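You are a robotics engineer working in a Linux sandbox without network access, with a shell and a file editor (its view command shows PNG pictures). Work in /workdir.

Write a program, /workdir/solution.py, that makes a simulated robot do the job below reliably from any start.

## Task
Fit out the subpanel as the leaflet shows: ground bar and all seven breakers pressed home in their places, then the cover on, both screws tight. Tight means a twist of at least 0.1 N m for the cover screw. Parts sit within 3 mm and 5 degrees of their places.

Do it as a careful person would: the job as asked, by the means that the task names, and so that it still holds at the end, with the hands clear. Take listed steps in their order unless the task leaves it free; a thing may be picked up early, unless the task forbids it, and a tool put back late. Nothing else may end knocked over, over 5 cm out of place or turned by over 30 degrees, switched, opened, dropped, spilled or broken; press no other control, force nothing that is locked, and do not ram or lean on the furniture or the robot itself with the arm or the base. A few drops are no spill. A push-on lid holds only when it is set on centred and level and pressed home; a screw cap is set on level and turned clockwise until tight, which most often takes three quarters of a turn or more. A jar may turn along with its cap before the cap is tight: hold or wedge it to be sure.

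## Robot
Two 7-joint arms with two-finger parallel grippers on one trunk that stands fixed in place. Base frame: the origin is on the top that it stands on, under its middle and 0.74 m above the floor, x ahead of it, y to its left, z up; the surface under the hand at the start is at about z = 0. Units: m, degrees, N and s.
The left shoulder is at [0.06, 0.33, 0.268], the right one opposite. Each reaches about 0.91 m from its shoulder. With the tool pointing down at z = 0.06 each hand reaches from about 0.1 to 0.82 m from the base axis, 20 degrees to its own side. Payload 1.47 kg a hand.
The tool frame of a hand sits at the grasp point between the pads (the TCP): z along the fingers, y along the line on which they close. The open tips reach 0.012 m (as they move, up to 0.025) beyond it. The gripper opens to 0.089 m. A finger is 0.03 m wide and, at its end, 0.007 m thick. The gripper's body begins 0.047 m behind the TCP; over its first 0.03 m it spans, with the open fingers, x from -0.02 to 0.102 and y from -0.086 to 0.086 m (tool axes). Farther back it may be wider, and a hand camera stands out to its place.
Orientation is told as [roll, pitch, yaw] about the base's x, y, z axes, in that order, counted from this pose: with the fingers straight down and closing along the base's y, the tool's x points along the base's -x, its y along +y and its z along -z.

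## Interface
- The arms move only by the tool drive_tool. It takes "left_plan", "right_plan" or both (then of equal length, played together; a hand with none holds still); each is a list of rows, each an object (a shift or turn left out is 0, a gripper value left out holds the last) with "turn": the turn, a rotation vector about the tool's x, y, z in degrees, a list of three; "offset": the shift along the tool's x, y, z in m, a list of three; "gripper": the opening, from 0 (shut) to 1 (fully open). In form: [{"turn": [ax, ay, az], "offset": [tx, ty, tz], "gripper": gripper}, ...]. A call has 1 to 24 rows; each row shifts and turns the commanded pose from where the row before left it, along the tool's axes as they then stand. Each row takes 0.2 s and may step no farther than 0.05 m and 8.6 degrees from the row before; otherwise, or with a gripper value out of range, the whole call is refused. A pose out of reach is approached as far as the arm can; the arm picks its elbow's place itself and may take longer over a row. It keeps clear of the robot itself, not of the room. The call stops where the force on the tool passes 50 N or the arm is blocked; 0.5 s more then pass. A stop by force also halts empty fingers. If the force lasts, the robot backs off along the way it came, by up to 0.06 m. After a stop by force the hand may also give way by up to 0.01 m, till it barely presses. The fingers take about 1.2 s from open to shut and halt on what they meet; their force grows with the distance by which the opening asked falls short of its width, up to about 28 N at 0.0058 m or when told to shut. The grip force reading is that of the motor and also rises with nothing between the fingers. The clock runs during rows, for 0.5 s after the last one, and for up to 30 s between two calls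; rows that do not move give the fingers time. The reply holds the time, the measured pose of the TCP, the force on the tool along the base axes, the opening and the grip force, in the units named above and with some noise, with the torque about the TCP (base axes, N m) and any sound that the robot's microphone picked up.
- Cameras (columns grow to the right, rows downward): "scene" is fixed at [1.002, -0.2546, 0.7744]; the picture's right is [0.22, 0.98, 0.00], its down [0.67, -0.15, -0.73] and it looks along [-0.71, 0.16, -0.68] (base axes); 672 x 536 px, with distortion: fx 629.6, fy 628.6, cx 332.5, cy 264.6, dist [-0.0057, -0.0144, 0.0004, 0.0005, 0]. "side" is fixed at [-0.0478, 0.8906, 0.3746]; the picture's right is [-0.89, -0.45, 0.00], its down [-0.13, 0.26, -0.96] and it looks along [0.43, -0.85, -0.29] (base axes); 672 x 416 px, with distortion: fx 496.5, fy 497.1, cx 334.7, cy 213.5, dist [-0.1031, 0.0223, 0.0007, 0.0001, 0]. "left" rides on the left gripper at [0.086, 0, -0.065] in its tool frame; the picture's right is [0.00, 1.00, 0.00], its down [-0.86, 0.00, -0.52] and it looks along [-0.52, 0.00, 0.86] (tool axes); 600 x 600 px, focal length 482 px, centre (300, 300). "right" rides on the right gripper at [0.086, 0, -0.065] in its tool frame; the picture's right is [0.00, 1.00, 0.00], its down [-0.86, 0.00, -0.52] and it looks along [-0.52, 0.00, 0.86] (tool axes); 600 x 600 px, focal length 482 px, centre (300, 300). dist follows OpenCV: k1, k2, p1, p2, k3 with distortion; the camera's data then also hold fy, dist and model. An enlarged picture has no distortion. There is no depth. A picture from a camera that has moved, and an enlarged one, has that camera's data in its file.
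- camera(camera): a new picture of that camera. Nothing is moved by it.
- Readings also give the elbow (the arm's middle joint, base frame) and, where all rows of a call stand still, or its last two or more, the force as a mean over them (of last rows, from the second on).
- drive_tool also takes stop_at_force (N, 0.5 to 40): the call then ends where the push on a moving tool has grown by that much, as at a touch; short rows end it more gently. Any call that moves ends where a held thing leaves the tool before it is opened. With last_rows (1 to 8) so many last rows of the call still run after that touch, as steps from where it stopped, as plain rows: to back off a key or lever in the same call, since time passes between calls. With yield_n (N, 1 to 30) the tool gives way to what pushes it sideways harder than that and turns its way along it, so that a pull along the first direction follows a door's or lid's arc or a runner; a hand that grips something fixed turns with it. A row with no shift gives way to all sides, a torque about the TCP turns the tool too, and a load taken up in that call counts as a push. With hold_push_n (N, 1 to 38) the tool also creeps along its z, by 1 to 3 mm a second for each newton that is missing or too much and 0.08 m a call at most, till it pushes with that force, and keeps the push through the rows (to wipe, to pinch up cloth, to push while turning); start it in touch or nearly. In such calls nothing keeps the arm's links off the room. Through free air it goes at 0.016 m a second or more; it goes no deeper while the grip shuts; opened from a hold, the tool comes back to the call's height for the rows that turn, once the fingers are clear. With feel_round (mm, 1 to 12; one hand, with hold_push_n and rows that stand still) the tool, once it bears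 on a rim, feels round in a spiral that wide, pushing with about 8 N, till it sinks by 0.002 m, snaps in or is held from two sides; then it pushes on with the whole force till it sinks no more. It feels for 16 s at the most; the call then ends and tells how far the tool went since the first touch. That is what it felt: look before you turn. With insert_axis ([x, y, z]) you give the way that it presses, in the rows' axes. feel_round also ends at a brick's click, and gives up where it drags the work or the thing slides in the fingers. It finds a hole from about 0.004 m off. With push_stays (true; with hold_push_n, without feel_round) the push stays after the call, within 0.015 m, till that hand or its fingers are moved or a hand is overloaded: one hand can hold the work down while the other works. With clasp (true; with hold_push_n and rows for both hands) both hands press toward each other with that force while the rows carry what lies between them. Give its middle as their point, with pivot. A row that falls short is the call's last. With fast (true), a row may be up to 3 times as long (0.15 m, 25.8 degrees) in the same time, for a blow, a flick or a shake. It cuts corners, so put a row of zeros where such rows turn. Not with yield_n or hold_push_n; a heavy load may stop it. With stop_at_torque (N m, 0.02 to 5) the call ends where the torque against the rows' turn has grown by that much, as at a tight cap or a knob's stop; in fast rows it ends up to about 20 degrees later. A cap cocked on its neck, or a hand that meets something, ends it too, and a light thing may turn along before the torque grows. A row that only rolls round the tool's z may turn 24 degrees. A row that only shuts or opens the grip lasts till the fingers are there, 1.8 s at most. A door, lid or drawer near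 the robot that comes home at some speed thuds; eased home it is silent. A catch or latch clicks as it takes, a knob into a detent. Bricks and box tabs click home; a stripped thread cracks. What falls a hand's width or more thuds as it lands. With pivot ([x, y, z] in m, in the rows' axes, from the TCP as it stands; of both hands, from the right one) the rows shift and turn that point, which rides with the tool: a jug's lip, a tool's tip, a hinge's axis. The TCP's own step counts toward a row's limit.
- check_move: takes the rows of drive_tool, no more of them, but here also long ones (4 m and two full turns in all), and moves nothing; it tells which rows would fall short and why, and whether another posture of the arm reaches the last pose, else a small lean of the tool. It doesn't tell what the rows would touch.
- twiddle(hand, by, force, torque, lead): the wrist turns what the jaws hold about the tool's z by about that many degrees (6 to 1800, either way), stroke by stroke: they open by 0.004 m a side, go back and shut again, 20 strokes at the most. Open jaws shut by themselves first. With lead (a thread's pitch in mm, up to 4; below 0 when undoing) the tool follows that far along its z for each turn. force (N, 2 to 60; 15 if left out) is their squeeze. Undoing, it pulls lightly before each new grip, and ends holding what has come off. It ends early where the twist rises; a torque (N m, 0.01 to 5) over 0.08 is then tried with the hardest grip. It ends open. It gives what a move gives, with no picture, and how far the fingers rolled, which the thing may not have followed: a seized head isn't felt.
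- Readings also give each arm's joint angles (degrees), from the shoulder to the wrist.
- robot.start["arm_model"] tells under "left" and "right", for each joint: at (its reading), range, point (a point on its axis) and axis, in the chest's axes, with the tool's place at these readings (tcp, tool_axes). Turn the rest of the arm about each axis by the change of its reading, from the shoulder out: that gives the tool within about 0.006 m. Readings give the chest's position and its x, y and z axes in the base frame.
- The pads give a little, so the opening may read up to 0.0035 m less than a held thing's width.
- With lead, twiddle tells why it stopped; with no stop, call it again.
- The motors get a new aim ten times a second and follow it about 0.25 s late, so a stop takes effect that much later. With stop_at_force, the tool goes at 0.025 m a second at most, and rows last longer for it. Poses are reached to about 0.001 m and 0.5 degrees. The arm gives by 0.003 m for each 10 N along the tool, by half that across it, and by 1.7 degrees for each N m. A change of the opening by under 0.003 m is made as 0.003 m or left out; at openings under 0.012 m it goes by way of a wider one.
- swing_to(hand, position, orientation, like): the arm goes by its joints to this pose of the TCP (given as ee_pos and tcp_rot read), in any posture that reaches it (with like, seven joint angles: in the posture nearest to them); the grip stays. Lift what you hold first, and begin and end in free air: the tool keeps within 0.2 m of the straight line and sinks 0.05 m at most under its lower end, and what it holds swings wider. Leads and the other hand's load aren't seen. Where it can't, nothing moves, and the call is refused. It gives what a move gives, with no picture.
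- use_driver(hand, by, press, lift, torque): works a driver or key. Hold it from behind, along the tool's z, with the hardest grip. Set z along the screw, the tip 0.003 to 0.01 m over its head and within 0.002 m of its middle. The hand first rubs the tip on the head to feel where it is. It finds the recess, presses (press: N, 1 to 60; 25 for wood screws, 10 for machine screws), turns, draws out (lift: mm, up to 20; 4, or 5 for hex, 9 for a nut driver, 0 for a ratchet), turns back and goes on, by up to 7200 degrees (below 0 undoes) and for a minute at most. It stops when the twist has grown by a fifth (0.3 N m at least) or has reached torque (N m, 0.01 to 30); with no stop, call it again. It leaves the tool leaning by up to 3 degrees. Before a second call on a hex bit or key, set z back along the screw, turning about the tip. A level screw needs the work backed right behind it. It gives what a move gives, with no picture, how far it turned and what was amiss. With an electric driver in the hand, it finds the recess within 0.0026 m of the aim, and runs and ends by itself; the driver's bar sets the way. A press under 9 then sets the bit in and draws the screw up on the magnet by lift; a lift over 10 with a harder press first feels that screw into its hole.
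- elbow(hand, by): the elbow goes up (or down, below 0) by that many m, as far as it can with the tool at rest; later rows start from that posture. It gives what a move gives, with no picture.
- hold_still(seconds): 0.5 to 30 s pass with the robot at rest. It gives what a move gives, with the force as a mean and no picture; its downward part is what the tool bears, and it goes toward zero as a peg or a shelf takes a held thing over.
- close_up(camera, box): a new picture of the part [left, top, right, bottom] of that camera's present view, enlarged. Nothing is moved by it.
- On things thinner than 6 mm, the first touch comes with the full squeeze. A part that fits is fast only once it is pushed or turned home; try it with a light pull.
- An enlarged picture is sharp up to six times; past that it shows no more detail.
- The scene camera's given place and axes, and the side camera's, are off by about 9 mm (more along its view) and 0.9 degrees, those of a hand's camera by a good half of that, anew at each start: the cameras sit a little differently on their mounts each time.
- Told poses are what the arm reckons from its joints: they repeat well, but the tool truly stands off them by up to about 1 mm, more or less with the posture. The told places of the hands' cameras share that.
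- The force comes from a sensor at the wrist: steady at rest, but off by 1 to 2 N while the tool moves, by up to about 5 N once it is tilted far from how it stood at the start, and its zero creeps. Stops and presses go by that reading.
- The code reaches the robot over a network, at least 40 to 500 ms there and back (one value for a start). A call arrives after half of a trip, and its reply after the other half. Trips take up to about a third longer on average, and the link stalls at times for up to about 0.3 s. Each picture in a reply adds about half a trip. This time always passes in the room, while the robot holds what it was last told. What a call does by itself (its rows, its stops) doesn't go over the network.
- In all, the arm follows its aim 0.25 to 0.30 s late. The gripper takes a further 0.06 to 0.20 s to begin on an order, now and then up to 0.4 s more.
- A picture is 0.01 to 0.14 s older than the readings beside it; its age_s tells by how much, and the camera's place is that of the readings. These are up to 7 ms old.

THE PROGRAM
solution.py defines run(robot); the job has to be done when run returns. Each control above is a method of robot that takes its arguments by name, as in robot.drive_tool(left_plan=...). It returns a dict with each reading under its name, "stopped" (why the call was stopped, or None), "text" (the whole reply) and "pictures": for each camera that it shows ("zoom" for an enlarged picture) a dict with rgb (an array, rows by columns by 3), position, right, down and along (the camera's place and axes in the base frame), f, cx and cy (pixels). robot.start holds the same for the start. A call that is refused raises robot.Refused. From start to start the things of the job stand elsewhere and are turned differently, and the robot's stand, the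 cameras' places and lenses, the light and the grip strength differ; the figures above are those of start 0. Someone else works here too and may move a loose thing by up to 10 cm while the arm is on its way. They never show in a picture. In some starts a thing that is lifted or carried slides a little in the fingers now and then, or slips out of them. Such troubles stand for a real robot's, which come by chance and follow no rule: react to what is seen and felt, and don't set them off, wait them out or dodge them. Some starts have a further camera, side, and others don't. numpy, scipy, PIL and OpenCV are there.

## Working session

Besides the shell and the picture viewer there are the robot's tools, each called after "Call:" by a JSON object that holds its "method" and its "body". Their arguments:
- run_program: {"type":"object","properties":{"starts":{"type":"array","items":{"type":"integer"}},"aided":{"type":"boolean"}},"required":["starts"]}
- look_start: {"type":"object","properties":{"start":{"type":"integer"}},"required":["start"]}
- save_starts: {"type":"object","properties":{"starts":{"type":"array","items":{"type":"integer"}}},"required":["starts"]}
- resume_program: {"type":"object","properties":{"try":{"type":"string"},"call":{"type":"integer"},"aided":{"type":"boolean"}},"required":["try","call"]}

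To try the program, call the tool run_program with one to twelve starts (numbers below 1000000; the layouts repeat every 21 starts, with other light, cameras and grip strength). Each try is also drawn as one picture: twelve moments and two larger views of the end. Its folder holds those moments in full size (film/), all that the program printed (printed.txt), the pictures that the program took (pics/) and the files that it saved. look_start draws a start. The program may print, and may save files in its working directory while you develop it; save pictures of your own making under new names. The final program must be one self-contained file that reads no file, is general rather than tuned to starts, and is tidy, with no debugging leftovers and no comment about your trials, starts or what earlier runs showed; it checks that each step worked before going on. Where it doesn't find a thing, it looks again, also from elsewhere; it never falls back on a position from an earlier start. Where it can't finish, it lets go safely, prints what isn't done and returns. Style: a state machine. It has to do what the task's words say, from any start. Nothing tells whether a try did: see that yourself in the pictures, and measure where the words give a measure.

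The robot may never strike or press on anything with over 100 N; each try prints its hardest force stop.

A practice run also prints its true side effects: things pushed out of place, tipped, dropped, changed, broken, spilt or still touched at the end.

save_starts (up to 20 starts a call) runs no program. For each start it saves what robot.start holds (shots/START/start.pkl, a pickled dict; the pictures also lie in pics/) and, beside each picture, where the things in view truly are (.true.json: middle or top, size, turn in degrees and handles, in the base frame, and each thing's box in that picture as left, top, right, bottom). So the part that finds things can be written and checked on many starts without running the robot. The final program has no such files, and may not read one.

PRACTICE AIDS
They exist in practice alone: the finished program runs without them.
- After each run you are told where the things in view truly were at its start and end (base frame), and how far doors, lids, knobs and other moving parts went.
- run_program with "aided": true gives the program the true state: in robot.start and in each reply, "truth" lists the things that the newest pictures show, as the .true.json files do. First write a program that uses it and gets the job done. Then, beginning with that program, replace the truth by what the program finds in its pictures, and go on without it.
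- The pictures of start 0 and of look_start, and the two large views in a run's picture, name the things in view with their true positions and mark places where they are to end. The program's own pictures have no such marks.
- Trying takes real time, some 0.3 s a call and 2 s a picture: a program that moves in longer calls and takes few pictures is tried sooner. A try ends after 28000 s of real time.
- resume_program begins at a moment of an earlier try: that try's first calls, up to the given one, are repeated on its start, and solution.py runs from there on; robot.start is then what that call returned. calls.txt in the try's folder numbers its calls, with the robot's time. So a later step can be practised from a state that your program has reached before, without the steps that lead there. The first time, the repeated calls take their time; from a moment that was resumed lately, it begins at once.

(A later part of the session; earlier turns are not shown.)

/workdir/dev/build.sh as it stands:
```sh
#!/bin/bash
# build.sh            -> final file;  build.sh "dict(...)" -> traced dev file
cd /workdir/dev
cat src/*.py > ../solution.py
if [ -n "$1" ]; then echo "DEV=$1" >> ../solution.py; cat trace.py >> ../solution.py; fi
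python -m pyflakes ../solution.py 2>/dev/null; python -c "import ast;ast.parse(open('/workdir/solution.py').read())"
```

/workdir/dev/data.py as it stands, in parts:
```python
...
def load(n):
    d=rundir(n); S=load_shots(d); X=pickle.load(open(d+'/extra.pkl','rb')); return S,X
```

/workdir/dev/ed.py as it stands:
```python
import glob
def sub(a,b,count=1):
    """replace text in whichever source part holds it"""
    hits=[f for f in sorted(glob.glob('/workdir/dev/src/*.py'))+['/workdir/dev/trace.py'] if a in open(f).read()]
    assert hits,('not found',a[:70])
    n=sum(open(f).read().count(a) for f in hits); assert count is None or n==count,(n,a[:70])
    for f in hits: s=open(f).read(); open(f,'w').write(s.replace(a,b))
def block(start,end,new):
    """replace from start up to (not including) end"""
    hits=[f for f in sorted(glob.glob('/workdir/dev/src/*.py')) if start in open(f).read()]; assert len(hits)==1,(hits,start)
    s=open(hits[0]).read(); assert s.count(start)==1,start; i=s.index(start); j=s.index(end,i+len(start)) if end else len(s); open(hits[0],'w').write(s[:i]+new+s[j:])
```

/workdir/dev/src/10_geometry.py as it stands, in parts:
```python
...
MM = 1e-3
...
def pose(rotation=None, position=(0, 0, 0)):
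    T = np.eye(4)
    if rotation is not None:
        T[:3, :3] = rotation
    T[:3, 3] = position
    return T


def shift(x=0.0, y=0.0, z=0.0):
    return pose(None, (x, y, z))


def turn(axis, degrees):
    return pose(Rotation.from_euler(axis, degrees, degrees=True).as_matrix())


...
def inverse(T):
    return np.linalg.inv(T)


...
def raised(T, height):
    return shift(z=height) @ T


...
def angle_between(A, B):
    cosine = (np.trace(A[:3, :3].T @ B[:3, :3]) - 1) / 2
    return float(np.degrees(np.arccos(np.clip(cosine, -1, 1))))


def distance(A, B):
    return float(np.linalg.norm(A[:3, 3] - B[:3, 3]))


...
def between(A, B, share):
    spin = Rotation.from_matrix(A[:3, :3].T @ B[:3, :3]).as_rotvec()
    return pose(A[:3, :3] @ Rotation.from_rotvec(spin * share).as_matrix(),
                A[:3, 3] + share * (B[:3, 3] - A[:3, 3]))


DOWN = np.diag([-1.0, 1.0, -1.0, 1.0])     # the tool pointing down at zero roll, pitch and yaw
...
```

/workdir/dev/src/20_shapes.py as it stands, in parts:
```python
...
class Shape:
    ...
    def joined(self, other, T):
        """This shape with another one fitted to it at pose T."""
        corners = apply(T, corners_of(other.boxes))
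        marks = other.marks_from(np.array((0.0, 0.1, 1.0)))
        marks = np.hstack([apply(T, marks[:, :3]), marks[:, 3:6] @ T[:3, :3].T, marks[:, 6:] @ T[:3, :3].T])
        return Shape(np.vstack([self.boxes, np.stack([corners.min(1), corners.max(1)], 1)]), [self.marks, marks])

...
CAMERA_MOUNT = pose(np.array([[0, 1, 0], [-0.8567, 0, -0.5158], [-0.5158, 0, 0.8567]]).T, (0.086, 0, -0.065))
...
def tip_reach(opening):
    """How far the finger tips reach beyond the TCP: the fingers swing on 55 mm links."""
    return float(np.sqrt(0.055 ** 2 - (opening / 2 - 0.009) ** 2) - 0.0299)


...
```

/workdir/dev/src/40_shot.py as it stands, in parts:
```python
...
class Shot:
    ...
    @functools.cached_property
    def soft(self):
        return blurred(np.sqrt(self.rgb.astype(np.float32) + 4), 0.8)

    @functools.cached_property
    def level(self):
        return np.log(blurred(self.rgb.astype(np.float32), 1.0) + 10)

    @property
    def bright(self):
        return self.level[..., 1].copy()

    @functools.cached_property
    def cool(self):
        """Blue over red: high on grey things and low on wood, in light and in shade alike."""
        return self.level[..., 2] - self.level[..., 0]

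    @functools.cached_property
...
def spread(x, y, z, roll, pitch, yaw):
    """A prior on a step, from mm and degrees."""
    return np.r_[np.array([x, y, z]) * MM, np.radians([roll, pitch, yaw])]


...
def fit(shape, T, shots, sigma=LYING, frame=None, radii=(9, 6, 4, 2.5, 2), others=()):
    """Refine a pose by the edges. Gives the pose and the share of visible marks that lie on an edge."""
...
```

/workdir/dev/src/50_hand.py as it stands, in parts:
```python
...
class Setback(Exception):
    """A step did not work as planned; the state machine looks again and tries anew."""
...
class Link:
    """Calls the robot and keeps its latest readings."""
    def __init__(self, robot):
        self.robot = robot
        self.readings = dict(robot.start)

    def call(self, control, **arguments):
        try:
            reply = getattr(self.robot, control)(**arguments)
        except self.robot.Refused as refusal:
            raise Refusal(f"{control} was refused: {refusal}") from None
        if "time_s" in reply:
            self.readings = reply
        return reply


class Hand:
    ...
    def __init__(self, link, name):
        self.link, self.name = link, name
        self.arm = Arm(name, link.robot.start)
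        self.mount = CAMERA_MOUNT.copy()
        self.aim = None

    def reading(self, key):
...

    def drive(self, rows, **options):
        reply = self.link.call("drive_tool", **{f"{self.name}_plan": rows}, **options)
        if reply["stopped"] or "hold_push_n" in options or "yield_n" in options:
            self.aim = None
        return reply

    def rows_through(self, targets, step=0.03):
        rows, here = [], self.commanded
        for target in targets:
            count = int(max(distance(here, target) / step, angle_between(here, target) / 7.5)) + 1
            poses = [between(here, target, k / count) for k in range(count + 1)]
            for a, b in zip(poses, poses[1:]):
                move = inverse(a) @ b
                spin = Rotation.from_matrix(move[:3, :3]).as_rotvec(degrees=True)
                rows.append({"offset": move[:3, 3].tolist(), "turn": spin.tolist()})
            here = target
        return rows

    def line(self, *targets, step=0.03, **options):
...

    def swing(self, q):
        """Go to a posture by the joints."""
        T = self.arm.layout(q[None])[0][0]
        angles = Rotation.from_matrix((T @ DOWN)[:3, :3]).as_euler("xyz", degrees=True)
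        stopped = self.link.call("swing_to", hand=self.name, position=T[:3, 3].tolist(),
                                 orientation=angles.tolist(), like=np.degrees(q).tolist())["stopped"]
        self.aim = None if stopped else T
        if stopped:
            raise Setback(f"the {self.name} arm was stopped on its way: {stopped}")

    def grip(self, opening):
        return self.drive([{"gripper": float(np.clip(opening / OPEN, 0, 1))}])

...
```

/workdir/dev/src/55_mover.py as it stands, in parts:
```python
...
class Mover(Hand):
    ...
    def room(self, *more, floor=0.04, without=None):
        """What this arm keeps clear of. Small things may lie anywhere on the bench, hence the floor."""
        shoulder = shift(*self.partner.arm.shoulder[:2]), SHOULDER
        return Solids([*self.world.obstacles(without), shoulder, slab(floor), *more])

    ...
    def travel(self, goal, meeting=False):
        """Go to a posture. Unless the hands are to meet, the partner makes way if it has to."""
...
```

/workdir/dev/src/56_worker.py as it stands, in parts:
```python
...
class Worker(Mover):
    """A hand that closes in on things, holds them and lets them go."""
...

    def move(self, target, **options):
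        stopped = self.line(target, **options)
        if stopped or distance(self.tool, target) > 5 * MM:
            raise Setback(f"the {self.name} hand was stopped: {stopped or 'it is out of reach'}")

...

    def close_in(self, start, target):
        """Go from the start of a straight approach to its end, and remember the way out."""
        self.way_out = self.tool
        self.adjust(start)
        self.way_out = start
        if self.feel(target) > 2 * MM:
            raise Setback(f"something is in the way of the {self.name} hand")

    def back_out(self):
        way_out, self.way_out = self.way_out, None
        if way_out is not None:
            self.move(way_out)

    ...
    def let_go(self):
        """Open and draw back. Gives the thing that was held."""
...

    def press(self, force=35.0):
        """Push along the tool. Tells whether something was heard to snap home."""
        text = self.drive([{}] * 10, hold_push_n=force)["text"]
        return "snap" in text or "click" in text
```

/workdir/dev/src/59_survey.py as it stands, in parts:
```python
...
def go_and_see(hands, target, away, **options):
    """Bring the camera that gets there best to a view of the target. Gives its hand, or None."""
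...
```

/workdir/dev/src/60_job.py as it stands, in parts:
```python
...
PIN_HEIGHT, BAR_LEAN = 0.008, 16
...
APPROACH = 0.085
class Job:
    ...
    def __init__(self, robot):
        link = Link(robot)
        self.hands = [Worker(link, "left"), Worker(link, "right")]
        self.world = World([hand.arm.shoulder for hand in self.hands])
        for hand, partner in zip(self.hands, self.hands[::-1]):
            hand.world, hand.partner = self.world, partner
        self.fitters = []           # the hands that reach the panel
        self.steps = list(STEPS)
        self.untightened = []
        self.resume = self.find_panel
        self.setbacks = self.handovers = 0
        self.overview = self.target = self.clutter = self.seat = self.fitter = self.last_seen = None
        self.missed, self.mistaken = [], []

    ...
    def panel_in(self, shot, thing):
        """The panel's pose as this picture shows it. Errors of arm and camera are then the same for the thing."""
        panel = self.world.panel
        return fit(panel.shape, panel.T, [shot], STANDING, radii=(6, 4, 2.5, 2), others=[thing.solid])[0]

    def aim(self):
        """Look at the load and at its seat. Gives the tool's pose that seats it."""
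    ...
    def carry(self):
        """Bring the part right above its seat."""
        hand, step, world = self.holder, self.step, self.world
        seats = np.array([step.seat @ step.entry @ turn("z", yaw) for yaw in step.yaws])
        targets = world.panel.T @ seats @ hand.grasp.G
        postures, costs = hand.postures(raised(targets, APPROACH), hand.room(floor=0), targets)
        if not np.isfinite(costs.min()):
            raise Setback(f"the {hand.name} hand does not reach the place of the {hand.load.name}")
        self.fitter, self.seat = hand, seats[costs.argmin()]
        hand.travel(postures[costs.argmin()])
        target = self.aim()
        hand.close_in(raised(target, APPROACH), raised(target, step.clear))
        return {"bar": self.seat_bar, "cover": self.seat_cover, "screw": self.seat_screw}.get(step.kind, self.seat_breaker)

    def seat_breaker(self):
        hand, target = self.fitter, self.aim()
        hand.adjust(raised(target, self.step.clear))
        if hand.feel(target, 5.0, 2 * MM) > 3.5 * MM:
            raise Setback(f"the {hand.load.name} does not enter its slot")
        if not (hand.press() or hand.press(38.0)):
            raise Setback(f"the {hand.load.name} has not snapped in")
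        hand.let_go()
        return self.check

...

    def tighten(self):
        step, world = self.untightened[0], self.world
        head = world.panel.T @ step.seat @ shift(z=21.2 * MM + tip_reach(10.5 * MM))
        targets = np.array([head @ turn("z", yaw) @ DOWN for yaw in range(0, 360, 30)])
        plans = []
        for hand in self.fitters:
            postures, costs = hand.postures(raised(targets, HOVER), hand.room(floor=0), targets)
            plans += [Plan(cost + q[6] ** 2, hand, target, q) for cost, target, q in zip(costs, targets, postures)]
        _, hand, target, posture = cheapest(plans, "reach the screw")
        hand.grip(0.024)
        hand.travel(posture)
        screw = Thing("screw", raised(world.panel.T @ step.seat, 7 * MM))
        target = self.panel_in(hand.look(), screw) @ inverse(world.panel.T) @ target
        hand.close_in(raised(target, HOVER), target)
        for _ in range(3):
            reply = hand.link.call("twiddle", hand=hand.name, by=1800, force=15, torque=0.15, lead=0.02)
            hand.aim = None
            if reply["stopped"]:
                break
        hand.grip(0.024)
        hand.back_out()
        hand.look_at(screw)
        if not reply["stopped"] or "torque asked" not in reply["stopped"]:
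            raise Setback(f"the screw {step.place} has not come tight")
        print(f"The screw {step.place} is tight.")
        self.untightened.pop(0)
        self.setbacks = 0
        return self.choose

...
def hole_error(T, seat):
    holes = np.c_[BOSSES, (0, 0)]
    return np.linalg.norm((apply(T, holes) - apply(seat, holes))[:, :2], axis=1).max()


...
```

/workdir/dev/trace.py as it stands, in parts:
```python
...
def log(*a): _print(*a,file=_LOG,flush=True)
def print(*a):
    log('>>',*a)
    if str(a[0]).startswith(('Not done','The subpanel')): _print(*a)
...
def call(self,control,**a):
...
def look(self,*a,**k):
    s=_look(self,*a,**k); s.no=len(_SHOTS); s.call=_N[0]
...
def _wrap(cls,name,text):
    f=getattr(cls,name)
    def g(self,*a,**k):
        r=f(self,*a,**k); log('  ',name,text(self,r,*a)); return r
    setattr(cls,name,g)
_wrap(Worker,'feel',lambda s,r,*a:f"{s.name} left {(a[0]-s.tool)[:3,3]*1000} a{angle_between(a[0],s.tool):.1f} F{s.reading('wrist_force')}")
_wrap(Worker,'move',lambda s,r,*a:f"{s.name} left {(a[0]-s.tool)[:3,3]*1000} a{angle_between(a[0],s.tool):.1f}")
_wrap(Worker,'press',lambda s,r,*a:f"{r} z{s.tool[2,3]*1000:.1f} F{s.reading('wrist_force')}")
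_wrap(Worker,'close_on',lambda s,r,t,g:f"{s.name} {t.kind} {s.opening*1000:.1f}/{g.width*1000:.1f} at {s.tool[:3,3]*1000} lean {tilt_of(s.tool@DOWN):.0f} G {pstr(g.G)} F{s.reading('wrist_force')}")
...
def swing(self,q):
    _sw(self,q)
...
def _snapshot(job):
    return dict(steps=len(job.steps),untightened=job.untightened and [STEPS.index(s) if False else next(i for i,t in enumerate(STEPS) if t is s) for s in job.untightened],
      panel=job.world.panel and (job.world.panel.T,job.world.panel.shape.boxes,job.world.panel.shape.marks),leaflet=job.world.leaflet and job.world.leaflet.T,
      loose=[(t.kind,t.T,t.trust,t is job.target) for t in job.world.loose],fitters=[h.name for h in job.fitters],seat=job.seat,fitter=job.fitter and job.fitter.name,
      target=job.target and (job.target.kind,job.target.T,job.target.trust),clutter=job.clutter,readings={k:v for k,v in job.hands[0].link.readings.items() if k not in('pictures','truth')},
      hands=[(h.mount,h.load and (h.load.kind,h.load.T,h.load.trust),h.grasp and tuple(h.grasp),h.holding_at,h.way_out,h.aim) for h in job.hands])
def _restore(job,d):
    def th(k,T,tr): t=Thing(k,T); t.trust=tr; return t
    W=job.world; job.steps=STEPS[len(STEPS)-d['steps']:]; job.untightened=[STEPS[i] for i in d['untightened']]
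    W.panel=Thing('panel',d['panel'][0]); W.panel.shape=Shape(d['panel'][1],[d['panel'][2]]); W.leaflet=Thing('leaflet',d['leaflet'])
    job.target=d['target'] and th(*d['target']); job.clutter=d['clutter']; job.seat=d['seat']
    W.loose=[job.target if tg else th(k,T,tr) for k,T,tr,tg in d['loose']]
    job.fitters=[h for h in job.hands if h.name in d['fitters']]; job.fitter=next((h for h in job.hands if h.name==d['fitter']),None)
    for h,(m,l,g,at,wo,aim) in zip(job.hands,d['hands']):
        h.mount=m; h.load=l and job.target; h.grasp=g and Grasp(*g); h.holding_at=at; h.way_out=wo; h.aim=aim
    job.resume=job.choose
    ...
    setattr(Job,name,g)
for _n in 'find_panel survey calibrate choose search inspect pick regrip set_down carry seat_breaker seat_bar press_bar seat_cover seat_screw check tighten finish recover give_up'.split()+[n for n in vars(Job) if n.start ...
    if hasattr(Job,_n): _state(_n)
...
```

```bash
cd /workdir/dev; cat > /tmp/e1.py <<'E'
import sys; sys.path.insert(0,'/workdir/dev')
from ed import *
sub('''        self.mount = CAMERA_MOUNT.copy()
        self.aim = None
''','''        self.mount = CAMERA_MOUNT.copy()
''')
block('''    @property
    def commanded(self):''',"    def swing(self, q):",'''    def drive(self, rows, **options):
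        return self.link.call("drive_tool", **{f"{self.name}_plan": rows}, **options)

    def line(self, target, step=0.03, **options):
        """Move the tool straight to the target. Gives the reason if the move was stopped."""
        here, rows = self.tool, []
        count = int(max(distance(here, target) / step, angle_between(here, target) / 7.5)) + 1
        for a, b in itertools.pairwise(between(here, target, k / count) for k in range(count + 1)):
            move = inverse(a) @ b
            spin = Rotation.from_matrix(move[:3, :3]).as_rotvec(degrees=True)
            rows.append({"offset": move[:3, 3].tolist(), "turn": spin.tolist()})
        for first in range(0, len(rows), 24):
            stopped = self.drive(rows[first:first + 24], **options)["stopped"]
            if stopped:
                return stopped
        return None

''')
sub("        self.aim = None if stopped else T\n","")
sub("            hand.aim = None\n","")
sub('''        self.readings = dict(robot.start)
''','''        self.readings = dict(robot.start)
        self.snaps = 0      # how often something was heard to snap home
''')
sub('''            self.readings = reply
''','''            self.readings = reply
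        self.snaps += any(line.startswith("heard") and ("snap" in line or "click" in line) for line in reply["text"].splitlines())
''')
block("    def move(self, target, **options):","    def close_in(",'''    def reach(self, target, within, **options):
        """Move straight, and once more if the arm's friction has left it short. Gives the reason of a stop."""
        stopped = self.line(target, **options)
        if not stopped and distance(self.tool, target) > within:
            stopped = self.line(target, **options)
        return stopped

    def move(self, target, within=3 * MM, **options):
        stopped = self.reach(target, within, **options)
        if stopped or distance(self.tool, target) > 5 * MM:
            raise Setback(f"the {self.name} hand was stopped: {stopped or 'it is out of reach'}")

    def adjust(self, target, within=0.4 * MM):
        """A small move that should touch nothing."""
        if distance(self.tool, target) > 0.035 or angle_between(self.tool, target) > 20:
            raise Setback(f"the {self.name} hand is too far from where it should be")
        self.move(target, within, stop_at_force=12.0)

    def feel(self, target, force=4.0, step=4 * MM):
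        """Go gently towards the target until something is touched. Gives the way that is left."""
        self.reach(target, 0.6 * MM, step=step, stop_at_force=force)
        return distance(self.tool, target)

''')
sub("        self.adjust(start)\n","        self.adjust(start, 2 * MM)\n")
block("    def press(self, force=35.0):",None,'''    def press(self, until):
        """Push along the tool, harder if need be, until that many snaps have been heard. Then ease off."""
        for force in (30.0, 38.0, 38.0):
            self.drive([{}] * 8, hold_push_n=force)
            if self.link.snaps >= until:
                break
        self.drive([{}] * 6, hold_push_n=2.0)


''')
sub("h.way_out,h.aim) for h","h.way_out,None) for h")
sub("; h.way_out=wo; h.aim=aim","; h.way_out=wo")
sub("seat=job.seat,","seat=job.seat,due=job.due-job.link.snaps,")
sub("job.seat=d['seat']","job.seat=d['seat']; job.due=d.get('due',1)")
sub('''        link = Link(robot)
        self.hands = [Worker(link, "left"), Worker(link, "right")]''','''        self.link = Link(robot)
        self.hands = [Worker(self.link, "left"), Worker(self.link, "right")]''')
sub('''        self.setbacks = self.handovers = 0
''','''        self.setbacks = self.handovers = 0
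        self.due = 0                # the count of snaps at which the present part is home
''')
sub('''        self.fitter, self.seat = hand, seats[costs.argmin()]
''','''        self.fitter, self.seat, self.due = hand, seats[costs.argmin()], self.link.snaps + 1
''')
block("    def seat_breaker(self):","    def tighten(self):",'''    def release(self):
        """Let the part go at its seat. From here on, a setback leads to the check."""
        self.resume = self.check
        self.fitter.let_go()

    def seat_breaker(self):
        hand, target = self.fitter, self.aim()
        hand.adjust(raised(target, self.step.clear))
        if hand.feel(target, 5.0, 2 * MM) > 3.5 * MM:
            raise Setback(f"the {hand.load.name} does not enter its slot")
        hand.press(self.due)
        self.release()
        return self.check

    def seat_bar(self):
        """Thread it onto its pins, leaning away from the wall, and let it slide down."""
        hand, target = self.fitter, self.aim()
        up = (self.world.panel.T @ turn("y", BAR_LEAN / 2))[:3, 2] * MM
        hand.adjust(shift(*3 * up) @ target)
        if hand.feel(shift(*-4.5 * up) @ target, 5.0, 1 * MM) > 3 * MM:
            raise Setback("the ground bar does not find its pins")
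        hand.grasp = hand.grasp._replace(play=4 * MM)
        self.release()
        return self.check

    def seat_cover(self):
        """Lower it, then shift it on the rim until its holes lie over the bosses."""
        hand, target = self.fitter, self.aim()
        thing = hand.load
        hand.adjust(raised(target, self.step.clear))
        if hand.feel(raised(target, -0.5 * MM), 7.0, 3 * MM) > 3 * MM:
            raise Setback("the cover does not come down on the rim")
        for _ in range(5):
            shot = hand.look()
            seat = self.panel_in(shot, thing) @ self.seat
            thing.T = fit(thing.shape, seat, [shot], radii=(12, 8, 5, 3, 2), others=[self.world.panel.solid])[0]
            if hole_error(thing.T, seat) < 0.5 * MM:
                break
            end = seat @ inverse(thing.T) @ hand.tool
            hand.adjust(raised(end, 1.5 * MM))
            hand.feel(end, 7.0)
        self.release()
        return self.check

    def seat_screw(self):
        """Stand it in its hole. It is turned once both are in."""
        hand, target = self.fitter, self.aim()
        hand.adjust(raised(target, self.step.clear))
        if hand.feel(raised(target, 5 * MM), 2.5, 1 * MM) > 6 * MM:
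            raise Setback("the screw does not find its hole")
        self.release()
        return self.check

    def press_home(self):
        """Press a part that lies on its seat with the shut fingers, clear of wall and toggle."""
        hand, step = self.fitter, self.step
        top = self.world.panel.T @ step.seat @ (shift(0.006, 0, 0.0175) if step.kind == "bar" else shift(0.014, 0, 0.060))
        targets = np.array([raised(top, tip_reach(0)) @ turn("z", way) @ DOWN for way in (0, 180)])
        postures, costs = hand.postures(raised(targets, APPROACH), hand.room(floor=0), targets)
        target = targets[costs.argmin()]
        hand.grip(0)
        hand.travel(postures[costs.argmin()])
        hand.close_in(raised(target, APPROACH), raised(target, 0.012))
        if hand.feel(raised(target, -1 * MM), 4.0, 1.5 * MM) > 6 * MM:
            raise Setback(f"the {self.target.name} is not down on its seat")
        hand.press(self.due)
        self.pressed += 1
        hand.back_out()
        return self.check

    def check(self):
        """Look whether the part sits where it should. If not, it is pressed home or picked up again."""
        hand, thing, step, world = self.fitter, self.target, self.step, self.world
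        thing.T = raised(world.panel.T @ step.seat, 7 * MM * (step.kind == "screw"))
        hand.grip(0.05)
        if step.kind in ("bar", "cover"):
            go_and_see([hand], thing.middle, 0.22 if step.kind == "bar" else 0.36)
        shot = hand.look()
        panel = self.panel_in(shot, thing)
        seat = panel @ inverse(world.panel.T) @ thing.T
        thing.T, share = fit(thing.shape, seat, [shot], spread(3, 3, 2, 2, 2, 3), others=[(panel, world.panel.shape.boxes)])
        if share < 0.4 or distance(thing.T, seat) > 2.5 * MM or angle_between(thing.T, seat) > 4:
            world.loose += [thing] * (share > 0.5)
            self.resume, self.last_seen = self.choose, seat[:3, 3]
            raise Setback(f"the {thing.name} does not sit {step.place}")
        if step.kind == "screw":
            self.untightened.append(step)
        elif step.kind != "cover" and self.link.snaps < self.due and self.pressed < 2:
            return self.press_home
        else:
            world.panel.shape = world.panel.shape.joined(thing.shape, inverse(panel) @ thing.T)
        print(f"The {thing.name} is {step.place}.")
        self.steps.pop(0)
        self.resume, self.setbacks, self.pressed, self.missed, self.last_seen = self.choose, 0, 0, [], None
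        return self.choose

''')
sub("self.setbacks = self.handovers = 0\n","self.setbacks = self.handovers = self.pressed = 0\n")
sub("seat_bar press_bar","seat_bar press_home")
sub("lambda s,r,*a:f\"{r} z{s.tool","lambda s,r,*a:f\"{s.link.snaps} z{s.tool")
sub("_wrap(Worker,'move',lambda s,r,*a:f\"{s.name} left","_wrap(Hand,'line',lambda s,r,*a:f\"{s.name} left")
E
python /tmp/e1.py; ./build.sh "dict(setbacks=2)"; cat > lg.sh <<'E'
#!/bin/bash
# lg.sh run [from-regex] : compact log
sed -n "/${2:-^choose}/,\$p" /workdir/runs/$1/log.txt | grep -v "fit locate_load\|fit refresh\|^   line\|^recover\|^choose\|^inspect" | sed 's/the commanded pose.*//; s/the force on the tool changed by as much as was asked/force/; s/drive_tool//; s/ cpu .*//' | cut -c1-190
E
chmod +x lg.sh
```

```text
(no output)
```

Call:
{"method": "run_program", "body": {"starts": [0,1,6]}}

```text
start 0: the program ran to its end; ended at 845 s after 517 calls; force stops 0; side effects: none; picture: runs/023_start0/film.png
truly, at the start (base frame, m): steel cover middle [0.38, -0.362, 0.011], turned -92.0 degrees; red double breaker middle [0.446, 0.112, 0.027], turned -174.0 degrees; yellow breaker middle [0.346, 0.17, 0.013], turned -94.0 degrees; yellow breaker middle [0.121, 0.165, 0.013], turned 101.0 degrees; blue breaker middle [0.097, -0.103, 0.013], turned 48.0 degrees; green breaker middle [0.222, 0.183, 0.013], turned -159.0 degrees; yellow breaker middle [0.221, 0.288, 0.035], turned -74.0 degrees; blue breaker middle [0.213, 0.381, 0.013], turned -139.0 degrees; ground bar middle [0.342, 0.304, 0.006], turned 69.0 degrees; cover screw middle [0.475, 0.036, 0.004], turned -5.0 degrees; cover screw middle [0.261, 0.107, 0.004], turned 39.0 degrees; subpanel leaflet middle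 [0.6, -0.035, 0.133], turned -91.0 degrees; subpanel screwdriver middle [0.215, -0.126, 0.015], turned -76.0 degrees; screw block middle [0.208, 0.068, 0.007], turned -90.0 degrees
truly, at the end (base frame, m): steel cover middle [0.346, -0.06, 0.069], turned -90.0 degrees; red double breaker middle [0.345, 0.024, 0.047], turned -90.0 degrees; yellow breaker middle [0.345, -0.018, 0.047], turned -90.0 degrees; yellow breaker middle [0.345, -0.13, 0.047], turned -90.0 degrees; blue breaker middle [0.345, -0.074, 0.047], turned -90.0 degrees; green breaker middle [0.345, -0.102, 0.047], turned -90.0 degrees; yellow breaker middle [0.345, -0.046, 0.047], turned -90.0 degrees; blue breaker middle [0.345, -0.158, 0.047], turned -90.0 degrees; ground bar middle [0.283, -0.06, 0.038], turned 90.0 degrees; cover screw middle [0.475, 0.036, 0.004], turned -5.0 degrees; cover screw middle [0.261, 0.106, 0.004], turned -19.0 degrees; subpanel screwdriver middle [0.215, -0.126, 0.015], turned -76.0 degrees; screw block middle [0.208, 0.068, 0.007], turned -90.0 degrees; subpanel leaflet middle [0.6, -0.035, 0.133], turned -91.0 degrees
dev stop

start 1: the program ran to its end; ended at 230 s after 112 calls; force stops 0; side effects: pb range is still touched; picture: runs/023_start1/film.png
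truly, at the start (base frame, m): steel cover middle [0.327, -0.083, 0.011], turned -168.0 degrees; red double breaker middle [0.472, 0.193, 0.027], turned 97.0 degrees; yellow breaker middle [0.126, 0.643, 0.013], turned -57.0 degrees; yellow breaker middle [0.401, 0.602, 0.013], turned 124.0 degrees; blue breaker middle [0.373, 0.462, 0.013], turned -82.0 degrees; green breaker middle [0.47, 0.35, 0.013], turned -154.0 degrees; yellow breaker middle [0.602, 0.555, 0.013], turned 141.0 degrees; blue breaker middle [0.277, 0.533, 0.013], turned -73.0 degrees; ground bar middle [0.473, 0.524, 0.008], turned -78.0 degrees; cover screw middle [0.288, 0.419, 0.004], turned -39.0 degrees; cover screw middle [0.304, 0.057, 0.004], turned 167.0 degrees; subpanel screwdriver middle [0.206, 0.143, 0.015], turned -60.0 degrees; subpanel leaflet middle [0.624, 0.24, 0.133], turned -90.0 degrees; red handwheel middle [0.38, -0.237, 0.01], turned -90.0 degrees; blue handwheel middle [0.45, -0.237, 0.01], turned -90.0 degrees; blue handwheel middle [0.31, -0.237, 0.01], turned -90.0 degrees
truly, at the end (base frame, m): steel cover middle [0.327, -0.083, 0.011], turned -168.0 degrees; red double breaker middle [0.262, -0.013, 0.216], turned 106.0 degrees; yellow breaker middle [0.126, 0.643, 0.013], turned -57.0 degrees; yellow breaker middle [0.401, 0.602, 0.013], turned 124.0 degrees; blue breaker middle [0.373, 0.462, 0.013], turned -82.0 degrees; green breaker middle [0.47, 0.35, 0.013], turned -154.0 degrees; yellow breaker middle [0.602, 0.555, 0.013], turned 141.0 degrees; blue breaker middle [0.277, 0.533, 0.013], turned -73.0 degrees; ground bar middle [0.283, 0.24, 0.038], turned -90.0 degrees; cover screw middle [0.288, 0.419, 0.004], turned -39.0 degrees; cover screw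 middle [0.304, 0.057, 0.004], turned 167.0 degrees; subpanel screwdriver middle [0.206, 0.143, 0.015], turned -60.0 degrees; blue handwheel middle [0.31, -0.237, 0.01], turned -90.0 degrees; red handwheel middle [0.24, -0.237, 0.01], turned -90.0 degrees; red handwheel middle [0.38, -0.237, 0.01], turned -90.0 degrees; blue handwheel middle [0.45, -0.237, 0.01], turned -90.0 degrees
dev stop

start 6: the program ran to its end; ended at 671 s after 411 calls; force stops 0; side effects: pb d is still touched; picture: runs/023_start6/film.png
truly, at the start (base frame, m): steel cover middle [0.279, 0.019, 0.011], turned -167.0 degrees; red double breaker middle [0.586, 0.646, 0.027], turned -150.0 degrees; yellow breaker middle [0.113, 0.536, 0.013], turned 59.0 degrees; yellow breaker middle [0.531, 0.732, 0.013], turned 12.0 degrees; blue breaker middle [0.414, 0.569, 0.013], turned 114.0 degrees; green breaker middle [0.357, 0.759, 0.013], turned 5.0 degrees; yellow breaker middle [0.244, 0.777, 0.013], turned 36.0 degrees; blue breaker middle [0.228, 0.639, 0.013], turned 11.0 degrees; ground bar middle [0.366, 0.658, 0.006], turned -9.0 degrees; cover screw middle [0.311, 0.523, 0.004], turned -9.0 degrees; cover screw middle [0.157, 0.623, 0.004], turned -152.0 degrees; red handwheel middle [0.38, -0.137, 0.01], turned -90.0 degrees; blue handwheel middle [0.45, -0.137, 0.01], turned -90.0 degrees; blue handwheel middle [0.31, -0.137, 0.01], turned -90.0 degrees; red handwheel middle [0.24, -0.137, 0.01], turned -90.0 degrees; subpanel leaflet middle [0.613, 0.34, 0.133], turned -89.0 degrees
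truly, at the end (base frame, m): steel cover middle [0.279, 0.019, 0.011], turned -167.0 degrees; red double breaker middle [0.345, 0.424, 0.047], turned -90.0 degrees; yellow breaker middle [0.113, 0.536, 0.013], turned 59.0 degrees; yellow breaker middle [0.345, 0.354, 0.047], turned -90.0 degrees; blue breaker middle [0.394, 0.553, 0.013], turned 96.0 degrees; green breaker middle [0.345, 0.297, 0.061], turned -90.0 degrees; yellow breaker middle [0.345, 0.382, 0.047], turned -90.0 degrees; blue breaker middle [0.345, 0.326, 0.047], turned -90.0 degrees; ground bar middle [0.283, 0.34, 0.038], turned -90.0 degrees; cover screw middle [0.311, 0.523, 0.004], turned -9.0 degrees; cover screw middle [0.157, 0.623, 0.004], turned -152.0 degrees; subpanel screwdriver middle [0.201, 0.297, 0.015], turned -98.0 degrees; red handwheel middle [0.24, -0.137, 0.01], turned -90.0 degrees; screw block middle [0.208, 0.468, 0.007], turned -90.0 degrees; blue handwheel middle [0.31, -0.137, 0.01], turned -90.0 degrees; subpanel leaflet middle [0.613, 0.34, 0.133], turned -89.0 degrees
dev stop
```

```bash
cd /workdir/dev; for r in 023_start0 023_start1 023_start6; do echo == $r; grep -n ">>\|REFUSED\|swing off" ../runs/$r/log.txt | cut -c1-170; done; ./lg.sh 023_start0 "The blue breaker is in slot 8" | head -90
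```

```text
== 023_start0
2:>> Setback: the panel is not in sight.
81:>> The ground bar is on its holder.
133:>> The red breaker is in slots 1 and 2.
184:>> The yellow breaker is in slot 3.
256:>> The yellow breaker is in slot 4.
293:>> Setback: the blue breaker has shifted in the right hand.
346:>> The blue breaker is in slot 5.
398:>> The green breaker is in slot 6.
412:   REFUSED 377 swing_to {'hand': 'right', 'position': [0.388, 0.149, 0.196], 'orientation': [-31.477, 33.504, -114.789], 'like': [42.029, 15.065, 1.552, 112.867, 57.6
413:   REFUSED 378 swing_to {'hand': 'right', 'position': [0.388, 0.149, 0.256], 'orientation': [-31.477, 33.504, -114.789], 'like': [42.139, 10.52, 0.618, 109.671, 53.04
414:   REFUSED 379 swing_to {'hand': 'right', 'position': [0.388, 0.149, 0.256], 'orientation': [-31.477, 33.504, -114.789], 'like': [42.139, 10.52, 0.618, 109.671, 53.04
415:   REFUSED 380 swing_to {'hand': 'right', 'position': [0.388, 0.149, 0.256], 'orientation': [-31.477, 33.504, -114.789], 'like': [42.139, 10.52, 0.618, 109.671, 53.04
416:>> Setback: the right arm finds no free way.
475:>> The yellow breaker is in slot 7.
525:>> The blue breaker is in slot 8.
575:>> Setback: the cover does not come down on the rim.
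623:>> Setback: the cover does not sit on the box.
629:>> Setback: there is no way to pick up the cover.
== 023_start1
66:>> The ground bar is on its holder.
95:>> Setback: the right hand does not reach the place of the red breaker.
101:>> Setback: the right hand does not reach the place of the red breaker.
107:>> Setback: the right hand does not reach the place of the red breaker.
== 023_start6
3:   swing off left [ 42.  -1.  -1. 109.  -9.  42.  17.] [-31.  -0.  31.   0.   1.  -0.  -1.]
84:>> The ground bar is on its holder.
91:>> Setback: the red breaker does not lie as it did.
98:>> Setback: the red breaker is not where it was seen.
156:>> The red breaker is in slots 1 and 2.
214:>> Setback: the yellow breaker does not enter its slot.
248:>> The yellow breaker is in slot 3.
312:>> The yellow breaker is in slot 4.
326:>> Setback: the left hand was stopped: stopped in row 3 (left hand): the held thing left the tool; the commanded pose is now the measured one.
385:>> The blue breaker is in slot 5.
401:>> Setback: the left arm was stopped on its way: stopped (left hand): the held thing left the tool; the commanded pose is now the measured one.
441:   REFUSED 375 swing_to {'hand': 'left', 'position': [0.506, 0.402, 0.315], 'orientation': [41.384, -0.406, -120.867], 'like': [-14.98, -23.634, -5.19, 137.65, 42.469
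450:>> Setback: the green breaker has shifted in the left hand.
492:>> Setback: the green breaker has shifted in the left hand.
>> The blue breaker is in slot 8.
pick call 463 t 781
   fit pick cover pic468 share 0.65 d[-0.7 -0.2  0. ] a0.0
   feel right left [ 0.7 -0.3  0.2] a0.4 F[0.3 0.5 0.5]
   close_on right cover 14.1/13.5 at [ 424.8 -362.7   29.1] lean 0 G [45.   0.  29.1] r[180.   0. -90.] F[0.  1.  0.2]
regrip call 473 t 798
   locate_load right by right d[-0.3 -0.3  0.4] a1.0 trust 0.0
carry call 474 t 798
   locate_load right by right d[ 0.1 -0.   0.1] a0.1 trust 0.0
   fit panel_in panel+ pic477 share 0.63 d[ 0.2 -0.3  0.4] a0.2
   feel right left [-0.6 -0.6 -0.1] a0.5 F[ 0.4  0.7 -3.6]
seat_cover call 480 t 808
   locate_load right by right d[-0.2 -0.   0.2] a0.2 trust 0.0
   fit panel_in panel+ pic481 share 0.50 d[ 0.7 -0.6  0.1] a0.1
   [484]  right {'stop_at_force': 7.0} ["stopped in row 10 (right hand): force; 
   feel right left [ -0.3   0.2 -10.8] a0.6 F[ 0.3  1.4 -3.7]
>> Setback: the cover does not come down on the rim.
regrip call 485 t 814
   locate_load right by right d[-0.2  0.1  0.5] a0.7 trust 0.0
carry call 486 t 814
   locate_load right by right d[0.  0.  0.1] a0.1 trust 0.0
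   fit panel_in panel+ pic488 share 0.68 d[ 0.5 -0.5  1.2] a0.3
   feel right left [-0.  -0.1  0.3] a0.4 F[ 0.6  0.5 -3.3]
seat_cover call 490 t 820
   locate_load right by right d[-0.2 -0.2  0.1] a0.3 trust 0.0
   fit panel_in panel+ pic491 share 0.56 d[ 0.6 -0.4  0.1] a0.1
   feel right left [-0.7  0.2  0.3] a0.3 F[-0.2  1.  -1.3]
   fit panel_in panel+ pic496 share 0.52 d[ 0.7 -0.1 -0.1] a0.6
   fit seat_cover cover pic496 share 0.71 d[ 0.3 -0.7  0. ] a0.9
   feel right left [-0.2  0.2  0.2] a0.1 F[-0.1  0.8 -2.1]
   fit panel_in panel+ pic501 share 0.55 d[ 0.2  0.  -0.4] a0.6
   fit seat_cover cover pic501 share 0.67 d[ 0.6 -0.4  0. ] a0.1
   feel right left [ 0.1  0.4 -0.2] a0.3 F[ 0.6  0.8 -2.8]
   fit panel_in panel+ pic505 share 0.44 d[ 0.5 -0.4  0.5] a0.3
   fit seat_cover cover pic505 share 0.81 d[-0.5 -0.6 -0. ] a0.6
   feel right left [-0.1  0.3  0.2] a0.1 F[ 0.2  1.1 -2.1]
   fit panel_in panel+ pic510 share 0.49 d[ 0.6 -0.3 -0.2] a0.2
   fit seat_cover cover pic510 share 0.73 d[0.1 0.1 0. ] a0.0
check call 512 t 839
   fit panel_in panel+ pic515 share 0.79 d[-0.9  0.2 -2.5] a0.1
   fit check cover pic515 share 0.88 d[ 1.1 -0.9  3.2] a0.6
>> Setback: the cover does not sit on the box.
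pick call 517 t 845
>> Setback: there is no way to pick up the cover.
```

```bash
cd /workdir/dev; python tv.py 023_start0 477 481 496 510 515 345 full 2>&1 | tail -1 || true; python tv.py 023_start0 477 481 496 505 510 515 full; grep -n "panel_in\|fit check" ../runs/023_start0/log.txt | cut -c1-90 | head -40
```

```text
StopIteration
49:   fit panel_in panel pic85 share 0.92 d[ 0.5  0.6 -0.1] a0.0
57:   fit panel_in panel pic89 share 0.60 d[ 0.3  0.  -0.2] a0.1
65:   fit panel_in panel pic97 share 0.92 d[0.7 0.3 0.2] a0.1
66:   fit check bar pic97 share 1.00 d[ 0.2 -0.1  0.8] a0.2
79:   fit panel_in panel pic110 share 0.92 d[0.8 0.3 0.1] a0.0
80:   fit check bar pic110 share 1.00 d[ 0.1 -0.1 -0.3] a0.1
113:   fit panel_in panel+ pic137 share 0.88 d[-0.2 -0.1  0.1] a0.0
121:   fit panel_in panel+ pic141 share 0.81 d[-0.2 -0.2 -0.1] a0.1
131:   fit panel_in panel+ pic151 share 0.87 d[-0.2 -0.3  0. ] a0.2
132:   fit check red pic151 share 0.89 d[0.  0.3 0.9] a0.5
164:   fit panel_in panel+ pic179 share 0.90 d[-0.3 -0.4 -0.1] a0.1
172:   fit panel_in panel+ pic183 share 0.84 d[ 0.2 -0.4  0.2] a0.1
182:   fit panel_in panel+ pic193 share 0.90 d[-0.2 -0.5 -0.1] a0.1
183:   fit check yellow pic193 share 0.85 d[ 0.1 -0.5  1.2] a0.7
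230:   fit panel_in panel+ pic233 share 0.81 d[ 0.6  0.4 -0. ] a0.2
244:   fit panel_in panel+ pic237 share 0.70 d[ 0.7  0.4 -0. ] a0.3
254:   fit panel_in panel+ pic246 share 0.83 d[ 0.5  0.3 -0. ] a0.2
255:   fit check yellow pic246 share 0.99 d[ 0.2 -0.6  0.2] a0.3
326:   fit panel_in panel+ pic306 share 0.85 d[ 0.2 -0.3  0.1] a0.1
334:   fit panel_in panel+ pic310 share 0.83 d[-0.1 -0.3  0. ] a0.1
344:   fit panel_in panel+ pic319 share 0.87 d[-0.2 -0.4  0.2] a0.1
345:   fit check blue pic319 share 0.82 d[ 0.3 -0.3  1. ] a0.7
379:   fit panel_in panel+ pic350 share 0.89 d[0.5 0.6 0.2] a0.1
386:   fit panel_in panel+ pic353 share 0.73 d[0.8 0.2 0.5] a0.3
396:   fit panel_in panel+ pic362 share 0.91 d[0.5 0.4 0.3] a0.2
397:   fit check green pic362 share 0.96 d[-0.  -0.8 -0.4] a0.5
449:   fit panel_in panel+ pic407 share 0.78 d[-0.1  0.5 -0.2] a0.2
463:   fit panel_in panel+ pic411 share 0.74 d[0.1 0.7 0. ] a0.3
473:   fit panel_in panel+ pic420 share 0.81 d[-0.1  0.3 -0.1] a0.2
474:   fit check yellow pic420 share 0.91 d[0.3 0.  1.5] a0.7
505:   fit panel_in panel+ pic445 share 0.84 d[ 0.1 -0.3 -0.2] a0.1
513:   fit panel_in panel+ pic449 share 0.78 d[ 0.3 -0.6 -0. ] a0.1
523:   fit panel_in panel+ pic458 share 0.80 d[ 0.1 -0.3  0.2] a0.1
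524:   fit check blue pic458 share 0.80 d[ 0.4 -0.8  1.7] a0.8
555:   fit panel_in panel+ pic477 share 0.63 d[ 0.2 -0.3  0.4] a0.2
569:   fit panel_in panel+ pic481 share 0.50 d[ 0.7 -0.6  0.1] a0.1
584:   fit panel_in panel+ pic488 share 0.68 d[ 0.5 -0.5  1.2] a0.3
591:   fit panel_in panel+ pic491 share 0.56 d[ 0.6 -0.4  0.1] a0.1
597:   fit panel_in panel+ pic496 share 0.52 d[ 0.7 -0.1 -0.1] a0.6
604:   fit panel_in panel+ pic501 share 0.55 d[ 0.2  0.  -0.4] a0.6
```

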